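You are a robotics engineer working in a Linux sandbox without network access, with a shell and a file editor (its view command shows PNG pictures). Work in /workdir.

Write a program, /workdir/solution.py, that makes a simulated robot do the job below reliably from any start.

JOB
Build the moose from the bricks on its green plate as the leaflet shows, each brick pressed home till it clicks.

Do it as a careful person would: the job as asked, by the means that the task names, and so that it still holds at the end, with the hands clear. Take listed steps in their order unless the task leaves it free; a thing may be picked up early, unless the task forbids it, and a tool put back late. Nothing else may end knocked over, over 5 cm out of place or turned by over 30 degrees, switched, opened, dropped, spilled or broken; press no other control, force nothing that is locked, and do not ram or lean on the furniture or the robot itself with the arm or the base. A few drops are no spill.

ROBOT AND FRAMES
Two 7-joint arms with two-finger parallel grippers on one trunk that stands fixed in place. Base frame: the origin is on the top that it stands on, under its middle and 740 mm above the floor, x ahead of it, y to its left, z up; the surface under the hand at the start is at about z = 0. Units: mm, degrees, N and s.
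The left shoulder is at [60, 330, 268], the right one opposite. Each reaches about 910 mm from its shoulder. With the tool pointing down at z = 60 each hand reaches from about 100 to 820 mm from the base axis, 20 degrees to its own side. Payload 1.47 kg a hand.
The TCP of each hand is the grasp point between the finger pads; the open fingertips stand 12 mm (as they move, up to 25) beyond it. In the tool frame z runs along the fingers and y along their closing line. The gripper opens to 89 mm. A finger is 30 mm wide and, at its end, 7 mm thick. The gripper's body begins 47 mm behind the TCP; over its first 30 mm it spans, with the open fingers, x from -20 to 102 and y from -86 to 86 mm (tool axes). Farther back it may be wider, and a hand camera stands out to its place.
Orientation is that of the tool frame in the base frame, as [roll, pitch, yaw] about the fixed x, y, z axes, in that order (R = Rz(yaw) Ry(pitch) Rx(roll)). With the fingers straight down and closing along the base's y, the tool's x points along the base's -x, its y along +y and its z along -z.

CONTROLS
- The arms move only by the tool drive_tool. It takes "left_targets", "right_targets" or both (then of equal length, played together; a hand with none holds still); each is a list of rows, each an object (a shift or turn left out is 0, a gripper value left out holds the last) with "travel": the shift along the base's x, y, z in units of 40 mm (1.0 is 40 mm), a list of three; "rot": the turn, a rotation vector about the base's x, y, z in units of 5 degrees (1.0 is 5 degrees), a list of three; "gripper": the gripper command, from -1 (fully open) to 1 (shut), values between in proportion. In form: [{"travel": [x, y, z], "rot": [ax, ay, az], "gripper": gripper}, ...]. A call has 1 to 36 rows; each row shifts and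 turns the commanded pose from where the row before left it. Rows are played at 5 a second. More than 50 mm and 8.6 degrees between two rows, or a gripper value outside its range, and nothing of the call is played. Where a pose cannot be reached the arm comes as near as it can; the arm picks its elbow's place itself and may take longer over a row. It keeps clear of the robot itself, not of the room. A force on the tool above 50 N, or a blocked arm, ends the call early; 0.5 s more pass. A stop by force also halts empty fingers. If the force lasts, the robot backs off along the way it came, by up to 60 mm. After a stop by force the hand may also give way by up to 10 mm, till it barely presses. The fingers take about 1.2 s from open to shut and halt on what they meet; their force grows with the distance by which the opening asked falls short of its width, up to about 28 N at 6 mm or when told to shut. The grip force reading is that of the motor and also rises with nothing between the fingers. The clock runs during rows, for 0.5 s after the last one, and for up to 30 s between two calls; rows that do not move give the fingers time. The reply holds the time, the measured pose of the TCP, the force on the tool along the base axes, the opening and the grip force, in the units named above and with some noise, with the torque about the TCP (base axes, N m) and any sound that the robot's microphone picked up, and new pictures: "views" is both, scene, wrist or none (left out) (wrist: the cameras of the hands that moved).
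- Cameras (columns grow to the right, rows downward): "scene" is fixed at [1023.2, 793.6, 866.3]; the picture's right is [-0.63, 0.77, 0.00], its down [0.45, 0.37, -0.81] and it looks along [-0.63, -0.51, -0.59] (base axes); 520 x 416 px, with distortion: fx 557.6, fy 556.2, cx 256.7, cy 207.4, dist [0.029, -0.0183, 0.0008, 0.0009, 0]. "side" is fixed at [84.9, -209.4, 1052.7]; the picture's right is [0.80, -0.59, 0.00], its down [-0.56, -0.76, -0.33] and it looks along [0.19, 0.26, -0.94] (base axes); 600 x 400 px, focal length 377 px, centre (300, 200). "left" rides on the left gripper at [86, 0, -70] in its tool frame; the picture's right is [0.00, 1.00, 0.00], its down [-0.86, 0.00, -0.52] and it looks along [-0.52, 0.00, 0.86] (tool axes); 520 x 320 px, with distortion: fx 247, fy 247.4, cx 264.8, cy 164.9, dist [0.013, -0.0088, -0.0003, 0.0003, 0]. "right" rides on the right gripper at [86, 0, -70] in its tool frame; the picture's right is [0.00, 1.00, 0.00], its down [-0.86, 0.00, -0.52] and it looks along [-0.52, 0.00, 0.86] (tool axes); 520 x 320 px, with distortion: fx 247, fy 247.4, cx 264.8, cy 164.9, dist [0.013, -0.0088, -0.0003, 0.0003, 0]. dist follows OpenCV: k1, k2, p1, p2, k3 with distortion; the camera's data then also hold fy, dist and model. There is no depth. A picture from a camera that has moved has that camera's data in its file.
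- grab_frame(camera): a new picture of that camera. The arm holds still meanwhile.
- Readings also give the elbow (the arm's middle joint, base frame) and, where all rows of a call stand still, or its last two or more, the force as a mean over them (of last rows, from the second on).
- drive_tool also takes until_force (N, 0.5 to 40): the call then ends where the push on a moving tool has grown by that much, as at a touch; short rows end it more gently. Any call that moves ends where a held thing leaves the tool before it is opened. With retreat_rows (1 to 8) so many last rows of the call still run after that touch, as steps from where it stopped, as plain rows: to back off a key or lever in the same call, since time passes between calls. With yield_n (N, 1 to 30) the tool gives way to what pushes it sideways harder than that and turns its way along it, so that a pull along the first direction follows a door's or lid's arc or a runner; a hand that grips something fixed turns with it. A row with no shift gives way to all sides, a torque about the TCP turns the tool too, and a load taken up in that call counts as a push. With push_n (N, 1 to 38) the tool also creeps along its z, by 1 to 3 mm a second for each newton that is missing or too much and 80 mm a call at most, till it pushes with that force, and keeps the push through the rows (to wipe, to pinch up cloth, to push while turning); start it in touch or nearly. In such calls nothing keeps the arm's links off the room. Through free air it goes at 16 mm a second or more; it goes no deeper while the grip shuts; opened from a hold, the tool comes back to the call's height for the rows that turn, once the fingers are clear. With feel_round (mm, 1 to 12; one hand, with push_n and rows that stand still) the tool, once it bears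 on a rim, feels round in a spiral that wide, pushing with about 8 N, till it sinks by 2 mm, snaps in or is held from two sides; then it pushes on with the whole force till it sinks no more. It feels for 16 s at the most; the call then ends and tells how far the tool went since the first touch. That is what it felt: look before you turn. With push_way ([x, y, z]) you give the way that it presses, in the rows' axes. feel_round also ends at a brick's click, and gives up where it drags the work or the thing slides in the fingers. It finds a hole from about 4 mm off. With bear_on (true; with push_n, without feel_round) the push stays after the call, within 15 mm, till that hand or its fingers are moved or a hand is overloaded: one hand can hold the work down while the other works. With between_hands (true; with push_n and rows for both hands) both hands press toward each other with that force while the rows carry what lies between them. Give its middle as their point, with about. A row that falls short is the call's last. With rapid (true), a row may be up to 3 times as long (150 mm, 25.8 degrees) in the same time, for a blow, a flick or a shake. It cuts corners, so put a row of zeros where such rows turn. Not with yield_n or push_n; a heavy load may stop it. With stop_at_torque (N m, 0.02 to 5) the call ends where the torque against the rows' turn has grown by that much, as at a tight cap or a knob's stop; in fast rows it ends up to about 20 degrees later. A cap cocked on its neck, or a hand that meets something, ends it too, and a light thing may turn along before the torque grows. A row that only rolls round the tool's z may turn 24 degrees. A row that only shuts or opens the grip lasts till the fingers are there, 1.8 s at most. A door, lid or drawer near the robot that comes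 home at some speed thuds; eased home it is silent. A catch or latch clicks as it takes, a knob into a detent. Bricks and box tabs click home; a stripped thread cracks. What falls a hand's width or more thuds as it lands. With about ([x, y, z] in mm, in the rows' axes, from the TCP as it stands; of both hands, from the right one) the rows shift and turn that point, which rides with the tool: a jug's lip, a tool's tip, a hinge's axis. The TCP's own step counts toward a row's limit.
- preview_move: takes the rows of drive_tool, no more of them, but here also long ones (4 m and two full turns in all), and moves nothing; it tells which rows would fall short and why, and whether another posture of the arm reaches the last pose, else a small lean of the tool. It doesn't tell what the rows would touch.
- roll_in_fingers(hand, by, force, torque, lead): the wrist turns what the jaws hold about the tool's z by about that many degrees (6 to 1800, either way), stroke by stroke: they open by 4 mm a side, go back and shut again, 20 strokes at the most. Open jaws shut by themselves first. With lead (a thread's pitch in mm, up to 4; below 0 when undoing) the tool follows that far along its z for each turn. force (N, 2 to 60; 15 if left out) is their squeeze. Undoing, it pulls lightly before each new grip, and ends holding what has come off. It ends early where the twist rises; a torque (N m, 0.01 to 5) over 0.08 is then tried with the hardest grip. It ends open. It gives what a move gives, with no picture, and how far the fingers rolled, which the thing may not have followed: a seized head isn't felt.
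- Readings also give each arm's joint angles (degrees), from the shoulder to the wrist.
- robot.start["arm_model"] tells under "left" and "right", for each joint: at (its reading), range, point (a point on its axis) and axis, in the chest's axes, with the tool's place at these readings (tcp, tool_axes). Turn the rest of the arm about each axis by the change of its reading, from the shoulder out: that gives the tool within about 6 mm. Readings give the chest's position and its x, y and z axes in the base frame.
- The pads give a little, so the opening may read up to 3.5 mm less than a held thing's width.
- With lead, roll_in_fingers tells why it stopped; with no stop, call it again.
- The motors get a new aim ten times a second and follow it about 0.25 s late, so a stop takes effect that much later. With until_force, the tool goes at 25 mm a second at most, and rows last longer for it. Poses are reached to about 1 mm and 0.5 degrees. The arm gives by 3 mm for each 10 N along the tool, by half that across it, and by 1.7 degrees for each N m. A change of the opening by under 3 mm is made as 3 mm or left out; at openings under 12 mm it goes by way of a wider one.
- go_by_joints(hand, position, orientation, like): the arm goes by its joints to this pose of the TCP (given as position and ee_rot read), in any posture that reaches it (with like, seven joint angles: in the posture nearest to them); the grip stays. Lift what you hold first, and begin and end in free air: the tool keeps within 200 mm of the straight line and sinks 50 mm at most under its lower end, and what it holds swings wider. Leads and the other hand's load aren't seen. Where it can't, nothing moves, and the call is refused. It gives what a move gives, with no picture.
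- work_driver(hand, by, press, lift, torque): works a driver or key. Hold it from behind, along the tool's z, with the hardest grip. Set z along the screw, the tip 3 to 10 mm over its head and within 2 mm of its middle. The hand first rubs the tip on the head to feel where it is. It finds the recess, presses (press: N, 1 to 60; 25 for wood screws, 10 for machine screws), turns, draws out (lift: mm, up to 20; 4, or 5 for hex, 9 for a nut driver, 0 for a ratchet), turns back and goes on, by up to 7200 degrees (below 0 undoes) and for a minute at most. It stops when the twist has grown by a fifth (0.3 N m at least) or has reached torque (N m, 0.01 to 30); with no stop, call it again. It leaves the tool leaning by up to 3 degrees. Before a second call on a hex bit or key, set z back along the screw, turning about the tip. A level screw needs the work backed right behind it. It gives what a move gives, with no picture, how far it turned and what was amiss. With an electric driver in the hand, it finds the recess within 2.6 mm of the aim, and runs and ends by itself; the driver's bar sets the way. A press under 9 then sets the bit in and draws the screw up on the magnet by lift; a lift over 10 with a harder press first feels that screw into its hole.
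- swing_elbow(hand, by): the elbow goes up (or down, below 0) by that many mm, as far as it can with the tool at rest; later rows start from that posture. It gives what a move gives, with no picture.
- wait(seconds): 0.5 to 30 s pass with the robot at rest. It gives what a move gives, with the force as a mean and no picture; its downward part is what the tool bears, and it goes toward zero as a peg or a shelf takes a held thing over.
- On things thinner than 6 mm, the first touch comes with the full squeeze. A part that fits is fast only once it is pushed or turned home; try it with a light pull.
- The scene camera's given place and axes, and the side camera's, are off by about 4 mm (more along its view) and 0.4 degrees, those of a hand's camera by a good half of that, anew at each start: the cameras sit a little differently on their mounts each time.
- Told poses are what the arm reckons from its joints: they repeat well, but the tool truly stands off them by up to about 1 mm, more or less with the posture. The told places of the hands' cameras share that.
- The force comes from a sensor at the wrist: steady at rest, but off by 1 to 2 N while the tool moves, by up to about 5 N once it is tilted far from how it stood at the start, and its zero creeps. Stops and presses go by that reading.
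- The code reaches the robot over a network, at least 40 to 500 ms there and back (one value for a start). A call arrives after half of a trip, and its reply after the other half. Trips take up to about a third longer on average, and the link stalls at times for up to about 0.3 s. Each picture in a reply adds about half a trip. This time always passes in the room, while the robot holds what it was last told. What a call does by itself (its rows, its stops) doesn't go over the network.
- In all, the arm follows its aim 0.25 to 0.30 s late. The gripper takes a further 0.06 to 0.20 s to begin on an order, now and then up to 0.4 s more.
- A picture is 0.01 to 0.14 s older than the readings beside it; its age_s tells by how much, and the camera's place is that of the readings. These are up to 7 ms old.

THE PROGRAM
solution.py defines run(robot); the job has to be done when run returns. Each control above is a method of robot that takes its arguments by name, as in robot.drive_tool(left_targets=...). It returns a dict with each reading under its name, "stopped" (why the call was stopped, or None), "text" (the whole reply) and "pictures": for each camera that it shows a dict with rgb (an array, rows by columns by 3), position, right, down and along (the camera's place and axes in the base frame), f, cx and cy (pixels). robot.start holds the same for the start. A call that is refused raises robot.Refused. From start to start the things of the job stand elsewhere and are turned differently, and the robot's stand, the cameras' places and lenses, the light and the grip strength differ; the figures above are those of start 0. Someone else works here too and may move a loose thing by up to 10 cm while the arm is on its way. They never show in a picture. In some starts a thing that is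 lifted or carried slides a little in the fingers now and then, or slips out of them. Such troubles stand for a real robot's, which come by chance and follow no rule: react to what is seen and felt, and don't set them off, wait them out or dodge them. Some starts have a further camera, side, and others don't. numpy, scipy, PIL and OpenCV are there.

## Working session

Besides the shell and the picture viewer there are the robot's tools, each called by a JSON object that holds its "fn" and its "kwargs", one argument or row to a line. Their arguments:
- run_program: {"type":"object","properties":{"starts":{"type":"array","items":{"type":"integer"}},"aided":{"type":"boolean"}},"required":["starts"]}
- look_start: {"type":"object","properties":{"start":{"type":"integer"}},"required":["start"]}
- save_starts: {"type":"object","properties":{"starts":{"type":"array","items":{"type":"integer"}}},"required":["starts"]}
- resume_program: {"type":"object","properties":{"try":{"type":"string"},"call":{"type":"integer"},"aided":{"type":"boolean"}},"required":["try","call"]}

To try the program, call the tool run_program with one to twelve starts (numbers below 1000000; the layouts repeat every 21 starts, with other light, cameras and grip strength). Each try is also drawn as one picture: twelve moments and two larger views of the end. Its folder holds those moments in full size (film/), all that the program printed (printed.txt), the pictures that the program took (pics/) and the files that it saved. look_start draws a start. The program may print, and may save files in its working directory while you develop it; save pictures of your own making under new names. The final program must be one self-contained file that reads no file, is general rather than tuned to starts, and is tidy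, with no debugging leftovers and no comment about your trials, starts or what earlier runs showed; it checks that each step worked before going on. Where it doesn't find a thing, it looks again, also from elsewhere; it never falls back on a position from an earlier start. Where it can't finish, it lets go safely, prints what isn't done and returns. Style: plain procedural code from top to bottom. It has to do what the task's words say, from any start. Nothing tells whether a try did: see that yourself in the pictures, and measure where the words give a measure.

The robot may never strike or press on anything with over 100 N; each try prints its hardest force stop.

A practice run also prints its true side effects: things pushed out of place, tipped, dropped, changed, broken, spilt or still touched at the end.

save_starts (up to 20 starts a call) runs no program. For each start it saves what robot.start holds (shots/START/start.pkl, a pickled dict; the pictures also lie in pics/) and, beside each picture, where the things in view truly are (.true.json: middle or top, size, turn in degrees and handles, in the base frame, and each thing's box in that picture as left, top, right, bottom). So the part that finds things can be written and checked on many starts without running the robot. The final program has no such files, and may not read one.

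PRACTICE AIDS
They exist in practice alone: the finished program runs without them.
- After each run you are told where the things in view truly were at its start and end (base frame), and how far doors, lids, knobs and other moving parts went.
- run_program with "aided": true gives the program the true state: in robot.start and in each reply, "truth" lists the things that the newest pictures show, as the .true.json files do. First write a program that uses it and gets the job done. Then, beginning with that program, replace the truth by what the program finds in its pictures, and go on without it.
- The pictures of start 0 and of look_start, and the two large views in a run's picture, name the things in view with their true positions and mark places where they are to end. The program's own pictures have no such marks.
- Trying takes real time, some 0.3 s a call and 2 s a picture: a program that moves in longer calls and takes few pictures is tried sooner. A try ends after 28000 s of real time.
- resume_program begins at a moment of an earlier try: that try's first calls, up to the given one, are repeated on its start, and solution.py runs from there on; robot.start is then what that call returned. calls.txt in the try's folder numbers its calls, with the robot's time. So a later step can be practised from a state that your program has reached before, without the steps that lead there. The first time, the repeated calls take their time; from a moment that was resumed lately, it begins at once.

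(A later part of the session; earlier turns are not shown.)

```bash
cd /workdir/w; sed -n 481,1000p main.py; cat hook.py
```

```text
    tried = []
    for plan in plans:
        start = thing['pose'] @ plan['grip']
        apart = [difference(start, other) for hand, other in tried + SCENE['tried'] if hand == plan['hand']]
        if not any(np.linalg.norm(step[:3]) < 5 + 25 * (k < len(tried)) and np.linalg.norm(step[3:]) < 7 for k, step in enumerate(apart)):
            if feasible(plan, thing):
                SCENE['tried'].append((plan['hand'], start))
                return plan
            tried.append((plan['hand'], start))
            if len(tried) == most:
                break
    return None


def feasible(plan, thing):
    """Whether the arm can follow a plan from where it stands."""
    hand, start = plan['hand'], thing['pose'] @ plan['grip']
    above, over = backed(start, LOOK), raised(plan['end'], HOVER)
    load = {'shape': thing['shape'], 'grip': plan['held']}
    make_ready(hand)
    there = route(hand, AIM[hand], above, plan['opening'], None, obstacles())
    onward = route(hand, backed(start, LIFT), over, plan['span'], load, obstacles(thing))
    good = bool(there and onward) and in_reach(hand, there + [start, backed(start, LIFT)] + onward + [plan['end']])
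    if not good: note('   no', hand[0], np.round(posture(hand, start)).astype(int), round(plan['wide'] - plan['span']), NOW['preview'][NOW['preview'].find('(row'):][1:70].replace('the arm would ', '') if there and onward else (bool(there), bool(onward)))  #dev
    return good


# ---------------------------------------------------------------- handling

def refit(thing, views):
    """A loose thing's pose by close views, and how well they bear it out: as a mean, and as a sum."""
    shape = SHAPES[thing['shape']]
    leaning = grounded(shape, thing['pose'], SCENE['mat']) is None
    freedom = [4, 4, 2, 4, 4, 8] if leaning else [5, 5, 0.5, 0.2, 0.2, 10]
    frame = refine(views, shape['edges'], thing['pose'], freedom, (4, 3, 2, 1.5, 1, 1, 0.7))
    score, mean = piece_evidence(views, thing['shape'], frame)
    return frame, mean, score


def recognise(thing, view):
    """Bring a thing's pose up to date by a close view; tells whether it can be trusted."""
    view = screened(view, model_boxes(SCENE['plate'], grow=2)[1:])
    frame, mean, score = refit(thing, [view])
    checked, thing['checked'] = thing['checked'], False
    fallen = [thing['shape']] if thing['handled'] else []
    rivals = [] if checked else guesses([view], middle_of(SHAPES[thing['shape']], thing['pose']), SCENE['mat'], fallen)
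    note('  seen', np.round(difference(frame, thing['pose']), 1), '%.2f %.0f' % (mean, score), against(thing['shape'], frame), checked, ['%s %.0f' % (r['shape'], r['score']) for r in sorted(rivals, key=lambda r: -r['score']) if overlap(r, thing)][:2])  #dev
    rivals = [rival for rival in rivals if overlap(rival, thing) and not coincide(rival, thing['shape'], frame)]
    if mean > 0.07 and not any(rival['score'] > 1.2 * score and rival['mean'] > mean for rival in rivals):
        thing['pose'] = thing['options'][thing['shape']]['pose'] = frame
        return True
    return checked and mean > -0.2 * thing['sure']


def coincide(guess, name, frame):
    hull = SHAPES[name]['hull']
    apart = np.linalg.norm(apply(guess['pose'], hull)[:, None] - apply(frame, hull), axis=-1)
    return guess['shape'] == name and apart.min(0).max() < 3.5


def holding(hand):
    return hand in SCENE['load'] and width_of(hand) > SCENE['load'][hand]['span'] - 5


def descend(hand, grip, short):
    """Bring the open fingers down round a piece; they may meet the ground so much short of the grip."""
    if not drive(hand, [backed(grip, 24)]):
        return False
    if drive(hand, [grip], step=5, until_force=4):
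        return True
    return np.linalg.norm(difference(AIM[hand], grip)[:3]) < short and drive(hand, [backed(AIM[hand], 1.5)])


def pick(plan, thing):
    """Take a loose thing as planned; tells whether the hand holds it."""
    hand, expected = plan['hand'], thing['pose']
    SCENE['hand'], middle = hand, middle_of(SHAPES[thing['shape']], expected)
    if not travel(hand, backed(expected @ plan['grip'], LOOK), plan['opening']):
        return False
    view = look(hand)
    if not recognise(thing, view):
        forget(thing)
        SCENE['empty'].append(middle)
        look_around(middle, 150, [view])
        return False
    change = difference(thing['pose'], expected)
    if np.linalg.norm(change[:3]) > 6 or np.linalg.norm(change[3:]) > 8:
        return False
    forget(thing)
    start = thing['pose'] @ plan['grip']
    if descend(hand, start, 0.3 * SHAPES[thing['shape']]['height']):
        set_width(hand, max(plan['span'] - 8, 0))
        if abs(width_of(hand) - plan['span'] + 1) > 1.5 or NOW['reading'][hand + '_gripper_force'] < 20 or len(SCENE['built']) == 0: note('  shut', width_of(hand), NOW['reading'][hand + '_gripper_force'], force_of(hand))  #dev
        if plan['span'] - 3.5 < width_of(hand) < plan['wide'] + 1.5:
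            SCENE['load'][hand] = dict(thing, grip=squared(inverse(tool_of(hand)) @ thing['pose'], plan['held']), span=plan['span'])
            return drive(hand, [backed(start, LIFT)], step=25)
        SCENE['empty'].append(middle)
        set_width(hand, plan['opening'])
    drive(hand, [backed(AIM[hand], 45)])
    look_around(middle, 150)
    return False


def forget(thing):
    SCENE['loose'] = [other for other in SCENE['loose'] if other is not thing]


def squared(seen, planned):
    """The pads centre a piece and square it; along them it stays where it was."""
    change = difference(seen, planned)
    return nudged(planned, change * [1, 0, 1, 0, 1, 0])


def fit_load(view, load):
    """The held piece's pose in the tool's frame, looked for farther off if it has slid or tipped between the pads.
    From one eye a shift across the fingers looks much like one along them, and the latter is how pieces slide."""
    edges, tool = SHAPES[load['shape']]['edges'], view['tool']
    pads = pose(Z * (finger_reach(load['span']) - 6))

    def fit(slide, sink, tip, freedom=(3, 1, 0.7)):
        start = tool @ pads @ pose((slide, 0, sink), turn(Y * tip)) @ inverse(pads) @ load['grip']
        frame = refine([view], edges, start, [*freedom, 0.3, 2, 0.3], (2, 1.5, 1, 1, 0.7), axes=tool[:3, :3])
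        return evidence([view], edges, frame)[1], inverse(tool) @ frame

    mean, grip = fit(0, 0, 0)
    first = mean, grip  #dev
    starts = [(4, 0, 0), (-4, 0, 0), (0, 4, 0), (8, 0, 0), (-8, 0, 0), (0, 0, 12), (0, 0, -12)]
    farther = max((fit(*start) for start in starts), key=lambda found: found[0])
    if farther[0] > mean + 0.12:
        mean, grip = farther
    slid = difference(grip, load['grip'])[:3] @ (X + Z)
    if abs(slid) > 1.3:
        along = fit(0, slid, 0, (0.15, 1, 4))
        note('   slid', np.round(difference(grip, load['grip']), 1), '%.2f %.2f %.2f' % (first[0], mean, along[0]), np.round(difference(along[1], load['grip']), 1))  #dev
        if along[0] > mean - 0.04:
            mean, grip = along
    note('  load', np.round(difference(grip, load['grip']), 1), '%.2f' % mean)  #dev
    return grip if mean > 0.08 else load['grip']


def sidestep(piece):
    """The way, in the plate's frame, that leads a piece away from a neighbour in its own layer."""
    for other in SCENE['built']:
        apart = seat(piece)[:3, 3] - seat(other)[:3, 3]
        if abs(apart[1]) + abs(apart[2]) < 1 and abs(apart[0]) < SHAPES[piece[1]]['half'][0] + SHAPES[other[1]]['half'][0] + 1:
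            return unit(apart)
    return np.zeros(3)


def studs_under(piece):
    """The studs that take a piece, in the plate's frame."""
    studs = []
    for name, frame in [('plate', pose())] + [(other[1], seat(other)) for other in SCENE['built']]:
        studs += list(apply(frame, SHAPES[name]['studs']))
    studs = np.array(studs)
    return studs[(np.abs(studs[:, 2] - seat(piece)[2, 3]) < 1) & (footprint(SHAPES[piece[1]], seat(piece), studs) < 0)]


def bears(piece):
    """Whether another piece of the model stands on this one."""
    studs = apply(seat(piece), SHAPES[piece[1]]['studs'])
    return any(np.linalg.norm(studs - stud, axis=1).min() < 1 for other in SCENE['built'] for stud in studs_under(other))


def twin_of(piece):
    return ANTLERS[ANTLERS.index(piece) ^ 1]


def push_home(hand, seated, limits, joints, enough, balanced=False):
    """Press toward a pose in short steps, free of side force, till so many pieces have clicked or the tool is low enough.
    The limits are the force before the studs have entered, the height at which they have, and the force after that.
    Balanced, the tool tilts till both fingers bear alike. Tells its height over the pose, or None if it met nothing."""
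    normal, start, zero, zero_torque = SCENE['plate'][:3, 2], tool_of(hand)[:3, 3], force_of(hand), torque_of(hand)
    gentle, entered, firm = limits
    outward, hinge = turn(Z * posture(hand, seated)[1]) @ X, seated[:3, 0]
    height = (start - seated[:3, 3]) @ normal
    depth, slant = height - np.clip(5 - gentle / 3, -1.5, 3.3), min(gentle / 15, 1.2)
    force, tilt, hardest = np.zeros(3), 0, 0
    log = []  #dev
    for _ in range(24):
        aside = 0.25 * force - 0.6 * (tool_of(hand)[:3, 3] - start) - slant * outward
        went = command(hand, [nudged(AIM[hand], np.r_[aside - normal * (aside @ normal + depth), tilt * hinge])], step=3.5)
        height, force = (tool_of(hand) - seated)[:3, 3] @ normal, force_of(hand) - zero
        limit, hardest = np.interp(height, [entered - 0.25, entered + 0.25], [firm, gentle]), max(hardest, force @ normal)
        if not log: at = (inverse(seated) @ tool_of(hand))[:2, 3]  #dev
        log.append(('%.1f/%.0f' if gentle > 9 else '%.1f/%.1f') % (height, force @ normal) + '/%.2f' % ((torque_of(hand) - zero_torque) @ hinge) * balanced + NOW['sounds'][6:].upper())  #dev
        if not went or NOW['joints'] >= joints or 'pop' in NOW['sounds'] or height < enough:
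            break
        if force @ normal > 0.87 * limit or np.linalg.norm(force[:2]) > 4 + limit / 7:
            break
        depth = np.clip(0.4 * (limit - force @ normal), 0, 3.4)
        slant, tilt = 0.25 * depth, balanced * np.clip(2 * (torque_of(hand) - zero_torque) @ hinge, -0.6, 0.6)
    note('  push', ' '.join(log), 'at', np.round(at, 1), 'drift', np.round(tool_of(hand)[:2, 3] - start[:2], 1), np.round(force[:2], 1))  #dev
    command(hand, [pose(tool_of(hand)[:3, 3] + 0.15 * force * [1, 1, 0], AIM[hand][:3, :3])], step=6)
    return height if hardest > 1.2 else None


def push_for(piece):
    """For a held piece: the aims to try, each with its force limits, the height where its push ends and the height where it is on its studs.
    A hard push on one antler would pry the thin plate off, so antlers are felt onto their studs and later pressed home in pairs."""
    if piece in ANTLERS:
        firm, heights = (4.8, (2.2, ENTERED)) if piece[1] == 'slope' else (6, (0.9, 3.1))
        return [(FEELER, (2, ENTERED, 2))] + [((along - 0.4, across), (1.8, ENTERED, firm)) for along, across in RETRIES + WIDER], *heights
    studs = len(studs_under(piece))
    firm, heights = min(14 + 3.2 * studs, 38), (2.4, 2.8) if piece[1] == 'flat' else (-4, 2.2)
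    return [(aim, (8 + 1.75 * studs + 1.5 * k, 2.2, firm)) for k, aim in enumerate(RETRIES)], *heights


def line_up(hand, piece, tops=None):
    """Measure the held piece and the model by a look; tops is the tool's height when the piece bears on the tops of its studs."""
    view, load = look(hand), SCENE['load'][hand]
    if not holding(hand):
        return False
    grip = fit_load(view, load)
    if np.linalg.norm(difference(grip, load['grip'])[3:]) > 6:
        load['grip'] = grip
        return False
    if not model_stands([view], shape_boxes(piece[1], view['tool'] @ grip, grow=0.5), seat(piece)[:3, 3]):
        drive(hand, [raised(AIM[hand], 40)], step=20)
        inspect_model([hand])
        return False
    frame = view['tool'] @ pose(grip[:3, 3], load['grip'][:3, :3])
    if tops is not None:
        frame[2, 3] = (SCENE['plate'] @ seat(piece))[2, 3] + STUD_HIGH + view['tool'][2, 3] - tops
        frame = refine([view], SHAPES[piece[1]]['edges'], frame, [2, 2, 0.05, 0.1, 0.1, 0.3], (1.5, 1, 1, 0.7))
        note('  bearing', np.round(difference(frame, SCENE['plate'] @ seat(piece)), 1), np.round(difference(inverse(view['tool']) @ frame, load['grip']), 1))  #dev
    load['grip'] = pose((inverse(view['tool']) @ frame)[:3, 3], load['grip'][:3, :3])
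    return True


def press_on(plan, piece):
    """Carry the held piece to its seat and push it onto its studs; tells whether it is on them."""
    hand = plan['hand']
    load, tops = SCENE['load'][hand], -np.inf
    load['grip'] = load['grip'] @ plan['spin']
    tries, enough, on_studs = push_for(piece)

    def tool_at(height, aside=0.0):
        return SCENE['plate'] @ pose(Z * height + aside * sidestep(piece)) @ seat(piece) @ inverse(load['grip'])

    if not (travel(hand, tool_at(HOVER)) and line_up(hand, piece) and ease_down(hand, tool_at(HOVER, 2), tool_at(8.5, 2))):
        return False
    checkpoint('press', plan=plan, piece=piece)  #dev
    for aim, limits in tries:
        above = tool_at(7.5 if aim is FEELER else 7) @ pose((*aim, 0))
        if not drive(hand, [above], step=10):
            return False
        home_in(hand, above)
        joints = NOW['joints'] = min(NOW['joints'], len(SCENE['built']))
        clicks = NOW['clicks']
        height = push_home(hand, tool_at(0), limits, (joints if piece in ANTLERS else len(SCENE['built'])) + 1, enough)
        if height is None or not holding(hand):
            return False
        if NOW['clicks'] > clicks and height < ENTERED or height < on_studs and aim is not FEELER:
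            SCENE['built'].append(piece)
            if NOW['clicks'] == clicks:
                SCENE['proud'][piece] = max(height, 0)
            set_width(hand, load['span'] + 7)
            del SCENE['load'][hand]
            drive(hand, [raised(AIM[hand], 35)], step=20)
            return True
        tops = max(tops, tool_at(height)[2, 3])
        if NOW['joints'] < joints or not line_up(hand, piece, tops):
            return False
    return False


def ease_down(hand, start, end):
    """Lower the hand toward the model so slowly that a touch does no harm; tells whether the way was free."""
    return drive(hand, [start], step=20) and drive(hand, [end], step=3, until_force=3)


def hover_over(grips, width):
    """Bring a hand over one of these poses on the model and check the model's place by a look; tells the hand and the pose."""
    options = [(hand, grip, SCENE['plate'] @ grip) for hand in SIDE for grip in grips]
    options = [(effort(hand, tool) + abs(posture(hand, tool)[3] - posture(hand, AIM[hand])[3]) / 60 + 3 * (hand != SCENE['hand']), hand, grip)
               for hand, grip, tool in options if within_reach(hand, tool) and hand not in SCENE['load']]
    for _, hand, grip in sorted(options, key=lambda option: option[0]):
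        make_ready(hand)
        if travel(hand, SCENE['plate'] @ raised(grip, HOVER), width):
            SCENE['hand'] = hand
            set_width(hand, width)
            if model_stands([look(hand)], near=grip[:3, 3]):
                return hand, grip
            inspect_model()
    return None, None


def thumb_press(piece, joints, more=0):
    """Press on a piece of the model with the fingertips, on an antler together with its twin, till so many pieces have clicked."""
    grips, width = thumb_grips(piece)
    hand, grip = hover_over(grips, width)
    if hand is None:
        return
    pressed = [piece, twin_of(piece)] if piece in ANTLERS else [piece]
    seated, studs = SCENE['plate'] @ grip, len(studs_under(piece)) * len(pressed)
    height, clicks = None, NOW['clicks']
    if ease_down(hand, backed(seated, HOVER), backed(seated, 8)):
        height = push_home(hand, seated, (8 + 1.75 * studs, ENTERED, min(8 + 5 * studs + more, 40)), joints, -3.5, piece in ANTLERS)
    drive(hand, [raised(AIM[hand], 35)], step=20)
    for one in pressed:
        unclicked = SCENE['proud'].pop(one, None) is not None
        if NOW['clicks'] == clicks and not bears(one) and (unclicked or NOW['joints'] < clicks_due()) and (height is None or height > 3):
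            strike_off(one, height)


def strike_off(piece, height):
    """Count a piece as loose again: it stands on the tops of its studs, or, with no height, it is gone from its seat."""
    note('  STRUCK', LEAFLET.index(piece), height)  #dev
    SCENE['built'].remove(piece)
    if height is not None:
        guess = {'shape': piece[1], 'pose': SCENE['plate'] @ raised(seat(piece), STUD_HIGH), 'score': 1, 'mean': 0.25}
        SCENE['loose'].append(new_thing(guess, np.log(COLOURS[piece[0]])))


def clicks_due():
    """How many pieces should have clicked by now; a lone antler may wait for its twin."""
    return len(SCENE['built']) - sum(piece in ANTLERS and twin_of(piece) not in SCENE['built'] for piece in SCENE['proud'])


def secure():
    """Press on the model, the newest piece first, till each piece has clicked."""
    newest = SCENE['built'][::-1]
    for k, piece in enumerate(newest[:1] + newest + newest[:2]):
        if NOW['joints'] < clicks_due() and piece in SCENE['built'] and (piece not in ANTLERS or twin_of(piece) in SCENE['built']):
            thumb_press(piece, clicks_due(), min(5 * k, 10) + 8 * (piece not in ANTLERS))


def plate_site():
    """A pose for the plate wholly on the mat, near by and clear of the loose things, or None."""
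    plate, shape, rated = SCENE['plate'], SHAPES['plate'], []
    points = np.concatenate([apply(thing['pose'], SHAPES[thing['shape']]['hull']) for thing in SCENE['loose']] + [np.zeros((1, 3))])
    for place, more in product(grid_points((250, -240), (390, 250), 15, MAT).reshape(-1, 3), (0, 12, -12, 24, -24)):
        site = pose(place, turn(Z * (yaw_of(plate) + more)))
        free = footprint(shape, site, points).min()
        if free > 10 and off_mat(SCENE['mat'], apply(site, corners(shape))).max() < 0:
            rated.append((np.linalg.norm(place - plate[:3, 3]) + abs(more) - 3 * min(free, 25), site))
    return min(rated, key=lambda item: item[0])[1] if rated else None


def shift_plate():
    """A plate that lies across the mat's edge tips under a push, so it is carried onto the mat by the newest brick on it."""
    piece, site = SCENE['built'][-1], plate_site()
    if site is None:
        return
    span = 2 * SHAPES[piece[1]]['half'][1]
    grips = [seat(piece) @ grip for grip in building_grips(piece)]
    hand, grip = hover_over([grip for grip in grips if room(SCENE['plate'] @ grip, span + 4, span + 10, obstacles()) > 1], span + 10)
    note('  shift', hand, np.round(difference(site, SCENE['plate'])))  #dev
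    if hand is None:
        return
    start, end = SCENE['plate'] @ grip, site @ grip
    way = [raised(start, LIFT + MAT), raised(end, LIFT), raised(end, 8)]
    if in_reach(hand, [start] + way) and descend(hand, start, 0):
        set_width(hand, span - 8)
        if abs(width_of(hand) - span + 1) < 2.5 and drive(hand, way, step=12):
            drive(hand, [raised(end, -3)], step=2, until_force=2)
        SCENE['plate'] = levelled(tool_of(hand) @ inverse(grip))
        set_width(hand, span + 10)
    drive(hand, [raised(AIM[hand], LIFT)], step=20)
    inspect_model()


def put_down(hand, end):
    """Set the held piece down on a free spot."""
    load = SCENE['load'][hand]
    shape = SHAPES[load['shape']]
    if not travel(hand, raised(end, HOVER)) or not drive(hand, [raised(end, 8)], step=20):
        return
    drive(hand, [raised(end, -3)], step=2, until_force=2)
    frame = tool_of(hand) @ load['grip']
    set_width(hand, width_of(hand) + 11)
    del SCENE['load'][hand]
    drive(hand, [backed(AIM[hand], LIFT)], step=20)
    load['pose'] = resting(shape, (end @ load['grip'])[:3, :3], middle_of(shape, frame), MAT)
    load['options'] = {load['shape']: dict(load['options'][load['shape']], pose=load['pose'], score=load['score'])}
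    SCENE['loose'].append(dict(load, sure=True, handled=True))


def free_hand(hand):
    """After a step that failed: set down what the hand still holds, or look for what it has lost."""
    load = SCENE['load'][hand]
    drive(hand, [raised(AIM[hand], 30)], step=15)
    if holding(hand):
        load['pose'] = AIM[hand] @ load['grip']
        lean = leans_for(load['shape'], load['grip'])[0]
        end, _ = setting_down(hand, load['shape'], load['grip'], load['span'], lean, free_spots(load), obstacles())
        if end is not None:
            put_down(hand, end)
    if hand in SCENE['load'] and not holding(hand):
        note('  LOST', np.round(AIM[hand][:3, 3]))  #dev
        del SCENE['load'][hand]
        look_around(AIM[hand][:3, 3], 180)
        hunt(load['shape'])


def in_the_way(piece, thing, parts):
    """A loose thing that keeps a piece, with so many parts of the hand, from its seat, or None."""
    end = SCENE['plate'] @ seat(piece) @ building_grips(piece)[0]
    boxes = hand_boxes(end, 2 * SHAPES[piece[1]]['half'][1] + 7)[:parts] + shape_boxes(piece[1], SCENE['plate'] @ seat(piece))
    return next((other for other in SCENE['loose'] if other is not thing and gaps(boxes, shape_boxes(other['shape'], other['pose'])).min() < 2), None)


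def move_aside(thing):
    """Take a thing to a free spot, turning it upright if need be; tells whether there was a way to."""
    plan = (first_feasible(moving_plans(thing, 1), thing, 30) or first_feasible(moving_plans(thing, 0), thing, 50)
            or first_feasible(moving_plans(thing, 0, (14, -14)), thing, 50))
    if plan: note('  move', thing['shape'], plan['hand'], np.round(posture(plan['hand'], thing['pose'] @ plan['grip'])).astype(int), round(plan['wide'] - plan['span']), np.round(plan['end'][:3, 3]), NOW['reading']['clock'])  #dev
    if plan and pick(plan, thing):
        put_down(plan['hand'], plan['end'])
    return plan is not None


def next_step():
    """One try at the next piece of the leaflet; tells whether it is on the model."""
    for hand in list(SCENE['load']):
        free_hand(hand)
        secure()
    overhang = off_mat(SCENE['mat'], apply(SCENE['plate'], corners(SHAPES['plate']))).max()
    if overhang > 15 and 0 < len(SCENE['built']) <= min(NOW['joints'], 7):
        shift_plate()
    if sort_out()[0] is None:
        hunt(to_build()[0][1])
    piece, thing = to_build()[0], sort_out()[0]
    if thing is None:
        return False
    if grounded(SHAPES[thing['shape']], thing['pose'], SCENE['mat']) is None and move_aside(thing):
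        return False
    plan = first_feasible(building_plans(thing, piece), thing, 5) if in_the_way(piece, thing, 0) is None else None
    note(LEAFLET.index(piece), *piece[:2], np.round(thing['pose'][:3, 3]), plan and '%s %.1f' % (plan['hand'], plan['cost']), 't', NOW['reading']['clock'], int(_tm.time() - _T0))  #dev
    if plan is None:
        thing = in_the_way(piece, thing, 6) or thing
        near = [other for other in SCENE['loose'] if other is not thing and np.linalg.norm(difference(other['pose'], thing['pose'])[:2]) < 90]
        if not any(move_aside(other) for other in [thing] + near):
            SCENE['tried'].clear()
            forget(thing)
            look_around(thing['pose'][:3, 3], 80)
        return False
    if not (pick(plan, thing) and press_on(plan, piece)):
        return False
    SCENE['tried'].clear()
    secure()
    return piece in SCENE['built']


def run(robot):
    NOW.update(robot=robot, reading=robot.start, joints=0, clicks=0)
    AIM.update({hand: tool_of(hand) for hand in SIDE})
    SCENE.update(loose=[], built=[], proud={}, tried=[], empty=[], load={}, hand='left')
    if not resume() and not take_stock():  #dev: if not take_stock():
        print('Not done: the green plate was not found, so nothing is built.')
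        return
    failures = 0
    for _ in range(8 * len(LEAFLET)):
        checkpoint('step')  #dev
        if not to_build() or failures == 20:
            break
        if failures in (8, 14) and not SCENE['load']:
            look_everywhere()
        failures = 0 if next_step() else failures + 1
    for hand in list(SCENE['load']):
        free_hand(hand)
    if not to_build():
        thumb_press(LEAFLET[-1], np.inf, -4)
        secure()
    for hand in SIDE:
        park(hand)
    for piece in to_build():
        print('Not done: the %s %s piece is not on the model.' % piece[:2])
    if NOW['joints'] < len(SCENE['built']):
        print('Not done: %d of the pieces on the model did not click.' % (len(SCENE['built']) - NOW['joints']))
    final_check()  #dev


# ---- dev hook
import pickle as _pk, os as _os, glob as _gl, time as _tm
_T0 = _tm.time()
_N = {'view': 0, 'cp': 0}
np.set_printoptions(suppress=True, linewidth=200)
def note(*a):
    print(*[str(x).replace('  ', ' ').replace('  ', ' ') if isinstance(x, np.ndarray) else x for x in a], flush=True, file=open('log.txt', 'a'))
def heard():
    return [l[:260] for l in NOW['reading']['text'].split('\n') if not any(l.startswith(k) for k in ('left_', 'right_', 'chest', 'clock', 'truth', 'left joints', 'right joints'))]
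def keep(view, hand, blockers):
    _os.makedirs('v', exist_ok=True)
    r = NOW['reading']
    if 'truth' in r: NOW['truth'] = r['truth']
    _pk.dump(dict(pic=r['pictures'][hand], hand=hand, tool=view['tool'], width=width_of(hand), blockers=blockers, MOUNT=dict(MOUNT), SCENE=SCENE, clock=r['clock'], truth=r.get('truth')), open('v/%03d.pkl' % _N['view'], 'wb'))
    _N['view'] += 1
def against(name, frame):
    tag = 'v%d' % (_N['view'] - 1)
    T = NOW.get('truth')
    if not T: return tag
    c = apply(frame, Z * (SHAPES[name]['height'] + STUD_HIGH) / 2)
    T = [t for t in T if ('base plate' in t['name']) == (name == 'plate')]
    if not T: return tag
    t = min(T, key=lambda t: np.linalg.norm(t['centre'] - c))
    if np.linalg.norm(t['centre'] - c) > 15: return tag
    return tag + ' err %s %.1f' % (np.round(c - t['centre'], 1).tolist(), (np.degrees(np.arctan2(frame[1, 0], frame[0, 0])) - t['yaw'] + 45) % 90 - 45)
def brief(t):
    return (t['shape'], np.round(middle_of(SHAPES[t['shape']], t['pose'])).astype(int).tolist(), round(float(angle_between(t['pose'][:3, 2], Z))), round(float(t['mean']), 2))
def checkpoint(tag, **more):
    _os.makedirs('cp', exist_ok=True)
    _pk.dump(dict(tag=tag, MOUNT=dict(MOUNT), AIM=AIM, SCENE=SCENE, more=more, joints=NOW['joints'], clock=NOW['reading']['clock']), open('cp/%07.1f_%s%d.pkl' % (NOW['reading']['clock'], tag, len(SCENE['built'])), 'wb'))
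def resume():
    if NOW['reading']['clock'] < 1: return False
    c = _pk.load(open(open('/workdir/w/resume.txt').read().strip(), 'rb'))
    MOUNT.update(c['MOUNT']); SCENE.update(c['SCENE']); NOW['more'] = c['more']; AIM.update(c.get('AIM', {})); NOW['joints'] = c.get('joints', len(SCENE['built'])); SCENE.setdefault('proud', {}); SCENE.setdefault('tried', []); SCENE.setdefault('empty', []); [(t.setdefault('checked', False), t.setdefault('sure', True), t.setdefault('handled', False)) for t in SCENE['loose']]
    note('resumed', c['tag'], c['clock'], NOW['reading']['clock'])
    return True
def final_check():
    import resource
    (lambda *a: (note(*a), print(*a)))('END built', len(SCENE['built']), 'joints', NOW['joints'], 'clock', NOW['reading']['clock'], 'real', int(_tm.time() - _T0), 'cpu', int(_tm.process_time()), 'MB', resource.getrusage(0).ru_maxrss // 1024)
```

```bash
cd /workdir/w; sed -n 1,330p vis.py
```

```text
from itertools import product

import cv2
import numpy as np
from scipy import fft
from scipy.ndimage import maximum_filter
from scipy.optimize import linear_sum_assignment
from scipy.spatial.transform import Rotation

# Sizes of the bricks and of the mat, in mm.
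PITCH, HIGH, THIN, PLAY = 16.0, 19.2, 6.4, 0.1
STUD_HIGH, STUD_R, HOLE_R, TUBE_R, LIP, WALL = 4.2, 4.75, 3.0, 6.5, 6.4, 3.1
MAT = 9.0

# The leaflet in its order: colour, shape, middle in stud columns and rows of the plate, height above the plate, turn.
LEAFLET = [
    ('grey', '2x2', 1.5, 1.5, 0, 0), ('grey', '2x2', 5.5, 1.5, 0, 0), ('white', '2x2', 8.5, 4.5, 0, 0),
    ('brown', '2x2', 1.5, 1.5, HIGH, 0), ('brown', '2x2', 5.5, 1.5, HIGH, 0), ('white', '2x2', 8.5, 4.5, HIGH, 0),
    ('brown', '2x6', 3.5, 1.5, 2 * HIGH, 0), ('yellow', '2x2', 8.5, 4.5, 2 * HIGH, 0),
    ('brown', '2x3', 2, 1.5, 3 * HIGH, 0), ('brown', '2x4', 5.5, 1.5, 3 * HIGH, 0),
    ('brown', 'slope', 3.5, 1.5, 4 * HIGH, 180), ('brown', '2x4', 6.5, 1.5, 4 * HIGH, 0),
    ('brown', '2x2', 5.5, 1.5, 5 * HIGH, 0), ('black', 'long slope', 8, 1.5, 5 * HIGH, 0),
    ('beige', 'flat', 5.5, 1.5, 6 * HIGH, 90),
    ('beige', 'slope', 5.5, -0.5, 6 * HIGH + THIN, 90), ('beige', 'slope', 5.5, 3.5, 6 * HIGH + THIN, -90),
    ('beige', 'round', 6, -1, 7 * HIGH + THIN, 0), ('beige', 'round', 6, 4, 7 * HIGH + THIN, 0),
]
ANTLERS = LEAFLET[-4:]
COLOURS = {'grey': (148, 150, 138), 'white': (248, 253, 223), 'brown': (110, 68, 18), 'yellow': (236, 170, 22),
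           'beige': (228, 205, 132), 'black': (40, 31, 16), 'mat': (120, 170, 150), 'wood': (238, 205, 130)}

X, Y, Z = np.eye(3)
SIDE = {'left': 1, 'right': -1}
AREA, CELL = ((-160, -760), (620, 760)), 4
OUTER, INNER, LIMB = 0, 1, 2
DIRECTIONS = np.array([(np.cos(angle), np.sin(angle)) for angle in np.radians(range(0, 180, 10))]).T
SURE = 0.18

DOWN = np.diag([-1.0, 1, -1])
OPEN, WRIST, SHOULDER, REST, LOW, FAR = 88.7, 200, (60, 330), (230, 620, 280), 76, 30
LOOK, LIFT, HOVER = 70, 40, 30
ENTERED, FEELER = 3.55, (3, 0)
RETRIES = [(0, 0), (0, 0), (0, 0), (-0.7, 0), (0.7, 0), (0, 0.7), (0, -0.7)]
WIDER = [(-0.7, 0.7), (-0.7, -0.7), (0.7, 0.7), (0.7, -0.7), (0, 0), (-1.3, 0), (1.3, 0), (0, 1.3), (0, -1.3)]
SURVEY = [(330, 520, 90), (330, 330, 90), (310, 160, 90), (400, 140, 10), (410, 150, 180), (410, 470, 180), (270, 530, 180),
          (100, 570, 180), (330, 520, -90), (330, 320, -90), (300, 120, -120), (270, 140, 180), (120, 130, 180), (120, 150, 135)]
CALIBRATION = [(-130, 100), (-45, 140), (45, 100), (130, 140)]
NAMES = sorted({piece[1] for piece in LEAFLET})

MOUNT = {hand: np.eye(4) for hand in SIDE}
AIM, NOW, SCENE = {}, {}, {}


# ---------------------------------------------------------------- geometry

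def turn(vector):
    return Rotation.from_rotvec(vector, degrees=True).as_matrix()


def turn_of(matrix):
    return Rotation.from_matrix(matrix).as_rotvec(degrees=True)


def pose(place=(0, 0, 0), rotation=np.eye(3)):
    frame = np.eye(4)
    frame[:3, :3], frame[:3, 3] = rotation, place
    return frame


def inverse(frame):
    return pose(-frame[:3, 3] @ frame[:3, :3], frame[:3, :3].T)


def apply(frame, points):
    return points @ frame[:3, :3].T + frame[:3, 3]


def backed(frame, by):
    return frame @ pose(-Z * by)


def raised(frame, by):
    return pose(Z * by) @ frame


def nudged(frame, step):
    return pose(frame[:3, 3] + step[:3], turn(step[3:]) @ frame[:3, :3])


def difference(frame, other):
    return np.r_[frame[:3, 3] - other[:3, 3], turn_of(frame[:3, :3] @ other[:3, :3].T)]


def unit(vectors):
    return vectors / (np.linalg.norm(vectors, axis=-1, keepdims=True) + 1e-9)


def angle_between(first, second):
    return np.degrees(np.arccos(np.clip(unit(first) @ unit(second), -1, 1)))


def grid_points(low, high, step, z):
    xs, ys = np.meshgrid(np.arange(low[0], high[0], step), np.arange(low[1], high[1], step), indexing='ij')
    return np.dstack([xs, ys, np.full(xs.shape, z)]).astype(float)


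def box(frame, low, high):
    low, high = np.array(low, float), np.array(high, float)
    return frame @ pose((low + high) / 2), (high - low) / 2


def rod(start, end, radius):
    axis = unit(end - start)
    across = unit(np.cross(axis, X if abs(axis[0]) < 0.9 else Y))
    frame = pose(start, np.c_[across, np.cross(axis, across), axis])
    return box(frame, (-radius, -radius, 0), (radius, radius, np.linalg.norm(end - start)))


def first_hit(eye, rays, boxes):
    """Where each ray first enters a box, in lengths of that ray."""
    nearest = np.full(len(rays), np.inf)
    for frame, half in boxes:
        origin = (eye - frame[:3, 3]) @ frame[:3, :3]
        slope = 1 / (frame[:3, :3].T @ rays.T + 1e-12)
        middle, spread = -origin[:, None] * slope, half[:, None] * np.abs(slope)
        enter, leave = (middle - spread).max(0), (middle + spread).min(0)
        nearest = np.where((enter < leave) & (enter > 0), np.minimum(nearest, enter), nearest)
    return nearest


# ---------------------------------------------------------------- shapes
# An edge point is a row: place, direction, the normals of its two faces, its kind, its weight,
# the response that chance would give it, and whether it belongs to the body.

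def line_edge(start, end, first, second, traits):
    count = max(1, round(np.linalg.norm(end - start) / 2.5))
    return [np.r_[start + (end - start) * (k + 0.5) / count, unit(end - start), first, second, traits] for k in range(count)]


def ring_edge(middle, radius, face, outward, traits):
    spokes = turn(np.outer(np.linspace(0, 360, round(2.5 * radius), endpoint=False), Z)) @ X
    return [np.r_[middle + radius * spoke, np.cross(Z, spoke), face, outward * spoke, traits] for spoke in spokes]


def barrel_edges(middle, radius, height):
    edges = []
    for angle in range(0, 360, 15):
        foot = middle + radius * turn(Z * angle) @ X
        edges += line_edge(foot, foot + Z * height, turn(Z * (angle - 7.5)) @ X, turn(Z * (angle + 7.5)) @ X, (LIMB, 1, 0, 1))
    return edges


def make_shape(long, wide, height, sloped=False):
    """A piece with its origin in the middle of its underside; a slope falls toward x."""
    a, b = long * PITCH / 2 - PLAY, wide * PITCH / 2 - PLAY
    body, faint = (OUTER, 1, 0.03, 1), (OUTER, 0.7, 0.3, 1)
    far_end = [(a, LIP), (PITCH - a, height)] if sloped else [(a, height)]
    profile = np.array([(x, 0, z) for x, z in [(-a, 0), (a, 0), *far_end, (-a, height)]])
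    edges = []
    if long == 1:
        edges += ring_edge(Z * height, a, Z, 1, body) + ring_edge(Z * 0, a, -Z, 1, body) + ring_edge(Z * 0, STUD_R, -Z, 0, body)
        edges += barrel_edges(Z * 0, a, height) + barrel_edges(Z * height, STUD_R, STUD_HIGH)
    else:
        following = np.roll(profile, -1, 0)
        normals = unit(np.cross(Y, profile - following)) * -1
        for k, corner in enumerate(profile):
            edges += line_edge(corner - b * Y, corner + b * Y, normals[k - 1], normals[k], faint if sloped and k in (2, 3) else body)
            for side in (-Y, Y):
                edges += line_edge(corner + b * side, following[k] + b * side, normals[k], side, body)
    if wide == 2:
        rim = [np.array([x * (a - WALL), y * (b - WALL), 0]) for x, y in ((-1, -1), (1, -1), (1, 1), (-1, 1))]
        for start, end in zip(rim, rim[1:] + rim[:1]):
            edges += line_edge(start, end, -Z, -Z, (OUTER, 1, 0.43, 1))
        for x in np.arange(1, long) - long / 2:
            edges += ring_edge(X * x * PITCH, TUBE_R, -Z, 0, (OUTER, 0.7, 0.2, 1))
    studs = np.array([((i - (long - 1) / 2) * PITCH, (j - (wide - 1) / 2) * PITCH, height)
                      for i in range(1 if sloped else long) for j in range(wide)])
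    for foot in studs:
        edges += ring_edge(foot + Z * STUD_HIGH, STUD_R, Z, 1, (OUTER, 0.3, 0.2, 0))
        edges += ring_edge(foot + Z * STUD_HIGH, HOLE_R, Z, 0, (OUTER, 0.7, 0.25, 0))
        edges += ring_edge(foot, STUD_R, Z, 1, (INNER, 0.5, 0.3, 0))
    hull = np.array([(x, y, z) for x, _, z in profile for y in (-b, b)] + list(studs + Z * STUD_HIGH))
    edges = np.array(edges)
    edges[:, 14] -= 0.07 * (long == 1)
    return {'edges': edges, 'studs': studs, 'hull': hull, 'half': np.array([a, b, height / 2]), 'height': height, 'sloped': sloped, 'long': long,
            'radius': a if long == 1 else np.hypot(a, b), 'repeat': 360 if sloped else 0 if long == 1 else 90 if long == wide else 180}


SHAPES = {'2x2': make_shape(2, 2, HIGH), '2x3': make_shape(3, 2, HIGH), '2x4': make_shape(4, 2, HIGH), '2x6': make_shape(6, 2, HIGH),
          'flat': make_shape(6, 2, THIN), 'slope': make_shape(2, 2, HIGH, True), 'long slope': make_shape(3, 2, HIGH, True),
          'round': make_shape(1, 1, HIGH), 'plate': make_shape(10, 6, THIN)}


def corners(shape):
    a, b, h = shape['half']
    return np.array([(x, y, z) for x in (-a, a) for y in (-b, b) for z in (0, 2 * h)])


def middle_of(shape, frame):
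    return apply(frame, Z * shape['height'] / 2)


def footprint(shape, frame, points):
    """How far points lie outside a piece, seen from above."""
    hull = cv2.convexHull(apply(frame, corners(shape))[:, :2].astype(np.float32))[:, 0]
    sides = unit(np.roll(hull, -1, 0) - hull) @ [[0, -1], [1, 0]]
    return ((points[..., None, :2] - hull) * sides).sum(-1).max(-1)


def resting(shape, rotation, place, ground):
    return pose(np.r_[place[:2] - rotation[:2, 2] * shape['height'] / 2, ground - (shape['hull'] @ rotation[2]).min()], rotation)


def finger_reach(width):
    return np.interp(width, [0, 16, 32, 40, 50, 70, 89], [24.3, 25.3, 24.7, 24.0, 22.8, 18.6, 12.1])


def hand_boxes(tool, width):
    """The gripper as boxes: first the two fingers, then their links, the body and the camera."""
    tip, inner = finger_reach(width), width / 2
    sides = [tool, tool @ pose(rotation=turn(Z * 180))]
    boxes = [box(side, (-15, inner, tip - 30), (15, inner + 8, tip)) for side in sides]
    boxes += [box(side, (-15, inner, tip - 60), (15, inner + 16, tip - 25)) for side in sides]
    boxes += [box(side, (-18, inner, tip - 100), (18, inner + 42, tip - 55)) for side in sides]
    return boxes + [box(tool, (-24, -52, -80), (24, 52, -47)), box(tool, (-40, -52, -230), (40, 52, -80)),
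                    box(tool, (-58, -18, -115), (-30, 18, -72)), box(tool, (35, -22, -125), (108, 22, -58))]


def drum(frame, radius, low, high):
    """An upright cylinder as four boxes."""
    return [box(frame @ pose(rotation=turn(Z * yaw)), (-0.93 * radius, -0.39 * radius, low), (0.93 * radius, 0.39 * radius, high))
            for yaw in (0, 45, 90, 135)]


def stand_boxes():
    boxes = drum(pose(), 51, 0, 45) + [box(pose(), (-115, -28, 40), (70, 28, 97)), rod(Z * 90, np.array([-150, 0, 620.0]), 20)]
    for side in SIDE.values():
        foot = pose((SHOULDER[0], SHOULDER[1] * side, 0))
        boxes += drum(foot, 53, 0, 330) + drum(foot, 65, 0, 11) + [box(foot, (-100, -40, 0), (0, 40, 60))]
    return boxes


STAND = stand_boxes()


# ---------------------------------------------------------------- pictures

def make_view(picture, hand, tool):
    """A hand camera's picture without distortion, with its edges."""
    f, cx, cy = picture['f'], picture['cx'], picture['cy']
    size = picture['rgb'].shape[1::-1]
    lens = np.array([[f, 0, cx], [0, picture.get('fy', f), cy], [0, 0, 1]])
    maps = cv2.initUndistortRectifyMap(lens, np.array(picture.get('dist', np.zeros(5)), float), None,
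                                       np.array([[f, 0, cx], [0, f, cy], [0, 0, 1]]), size, cv2.CV_32FC1)
    rgb = cv2.remap(picture['rgb'].astype(np.float32), *maps, cv2.INTER_CUBIC, borderMode=cv2.BORDER_REPLICATE).clip(0, 255)
    smooth, level = cv2.GaussianBlur(rgb, (0, 0), 0.6), cv2.GaussianBlur(rgb, (0, 0), 2.5) + 14
    gx, gy = (cv2.Scharr(smooth, -1, *way) / 32 / level for way in ((1, 0), (0, 1)))
    tensor = np.dstack([(gx * gx).mean(2), (gx * gy).mean(2), (gy * gy).mean(2)])
    dimness = (level ** -2).mean(2)
    grain = np.percentile((tensor[..., 0] + tensor[..., 2]) / dimness, 20)
    tensor /= (0.022 ** 2 + 4 * grain * dimness)[..., None]
    field = np.dstack([tensor[..., 0] - tensor[..., 2], 2 * tensor[..., 1]]) / (tensor[..., :1] + tensor[..., 2:] + 1)
    axes = Rotation.from_matrix(np.c_[picture['right'], picture['down'], picture['along']]).as_matrix()
    return {'hand': hand, 'tool': tool, 'told': pose(picture['position'], axes), 'f': f, 'centre': np.array([cx, cy]),
            'rgb': rgb.astype(np.uint8), 'tensor': tensor.astype(np.float16), 'field': field.astype(np.float16),
            'depth': np.full(rgb.shape[:2], 1e4, np.float16)}


def screened(view, boxes):
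    """The view with what lies behind these boxes counted as unseen."""
    eye, size = camera(view), view['depth'].shape
    rows, columns = np.mgrid[1:size[0]:2, 1:size[1]:2]
    rays = np.c_[(np.c_[columns.ravel(), rows.ravel()] - view['centre']) / view['f'], np.ones(rows.size)] @ eye[:3, :3].T
    depth = first_hit(eye[:3, 3], rays, boxes).reshape(rows.shape).clip(0, 1e4).astype(np.float32)
    depth = cv2.resize(cv2.erode(depth, np.ones((5, 5))), size[::-1], interpolation=cv2.INTER_NEAREST)
    return dict(view, depth=np.minimum(view['depth'], depth).astype(np.float16))


def camera(view):
    return view['told'] @ MOUNT[view['hand']]


def project(view, points):
    """Pixels and depths of points, and whether the camera sees them."""
    frame = camera(view)
    local = (points - frame[:3, 3]) @ frame[:3, :3]
    depth = np.maximum(local[..., 2], 1e-3)
    pixels = view['centre'] + view['f'] * local[..., :2] / depth[..., None]
    rows, columns = view['depth'].shape
    inside = (np.abs(pixels - [columns / 2, rows / 2]) < [columns / 2 - 4, rows / 2 - 4]).all(-1)
    at = np.where(inside[..., None], pixels, 0).astype(int)
    return pixels, depth, inside & (depth < view['depth'][at[..., 1], at[..., 0]])


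def sample(image, pixels, blur=0.0):
    grid = np.clip(pixels, 0, np.array(image.shape[1::-1]) - 1).reshape(len(pixels), -1, 2)
    low, high = (grid.min((0, 1)) - 3 * blur).clip(0).astype(int), (grid.max((0, 1)) + 3 * blur).astype(int) + 2
    patch = image[low[1]:high[1], low[0]:high[0]].astype(np.float32)
    if blur:
        patch = cv2.GaussianBlur(patch, (0, 0), blur)
    values = cv2.remap(patch, (grid - low).astype(np.float32), None, cv2.INTER_LINEAR, borderMode=cv2.BORDER_REPLICATE)
    return values.reshape(pixels.shape[:-1] + image.shape[2:])


def best_views(views, place, most=5, radius=18):
    """The views that show a place nearest, most fully and in the best light."""
    ring = place + radius * np.array([[0, 0, 0], X, Y, -X, -Y])
    rated = []
    for k, view in enumerate(views):
        pixels, _, seen = project(view, ring)
        if seen.mean() > 0.5:
            light = min(sample(view['rgb'], pixels).mean() + 5, 50)
            rated.append((-seen.mean() ** 2 * light ** 0.5 / np.linalg.norm(camera(view)[:3, 3] - place), k))
    return [views[k] for _, k in sorted(rated)[:most]]


# ---------------------------------------------------------------- fitting shapes to pictures

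def facing(edges, eye):
    """Which edge points show from an eye, and which of them lie on the outline."""
    sight = eye[..., None, :] - edges[:, :3]
    first, second = (sight * edges[:, 6:9]).sum(-1) > 0, (sight * edges[:, 9:12]).sum(-1) > 0
    return np.choose(edges[:, 12].astype(int), [first | second, first & second, first ^ second]), first ^ second


def outline(view, edges, frame, boxes=()):
    """The edge points that a view shows: places, pixels, normals, pixels per mm, weights and chance responses."""
    eye = camera(view)[:3, 3]
    shows, rim = facing(edges, apply(inverse(frame), eye))
    edges, rim = edges[shows], rim[shows]
    points = apply(frame, edges[:, :3])
```

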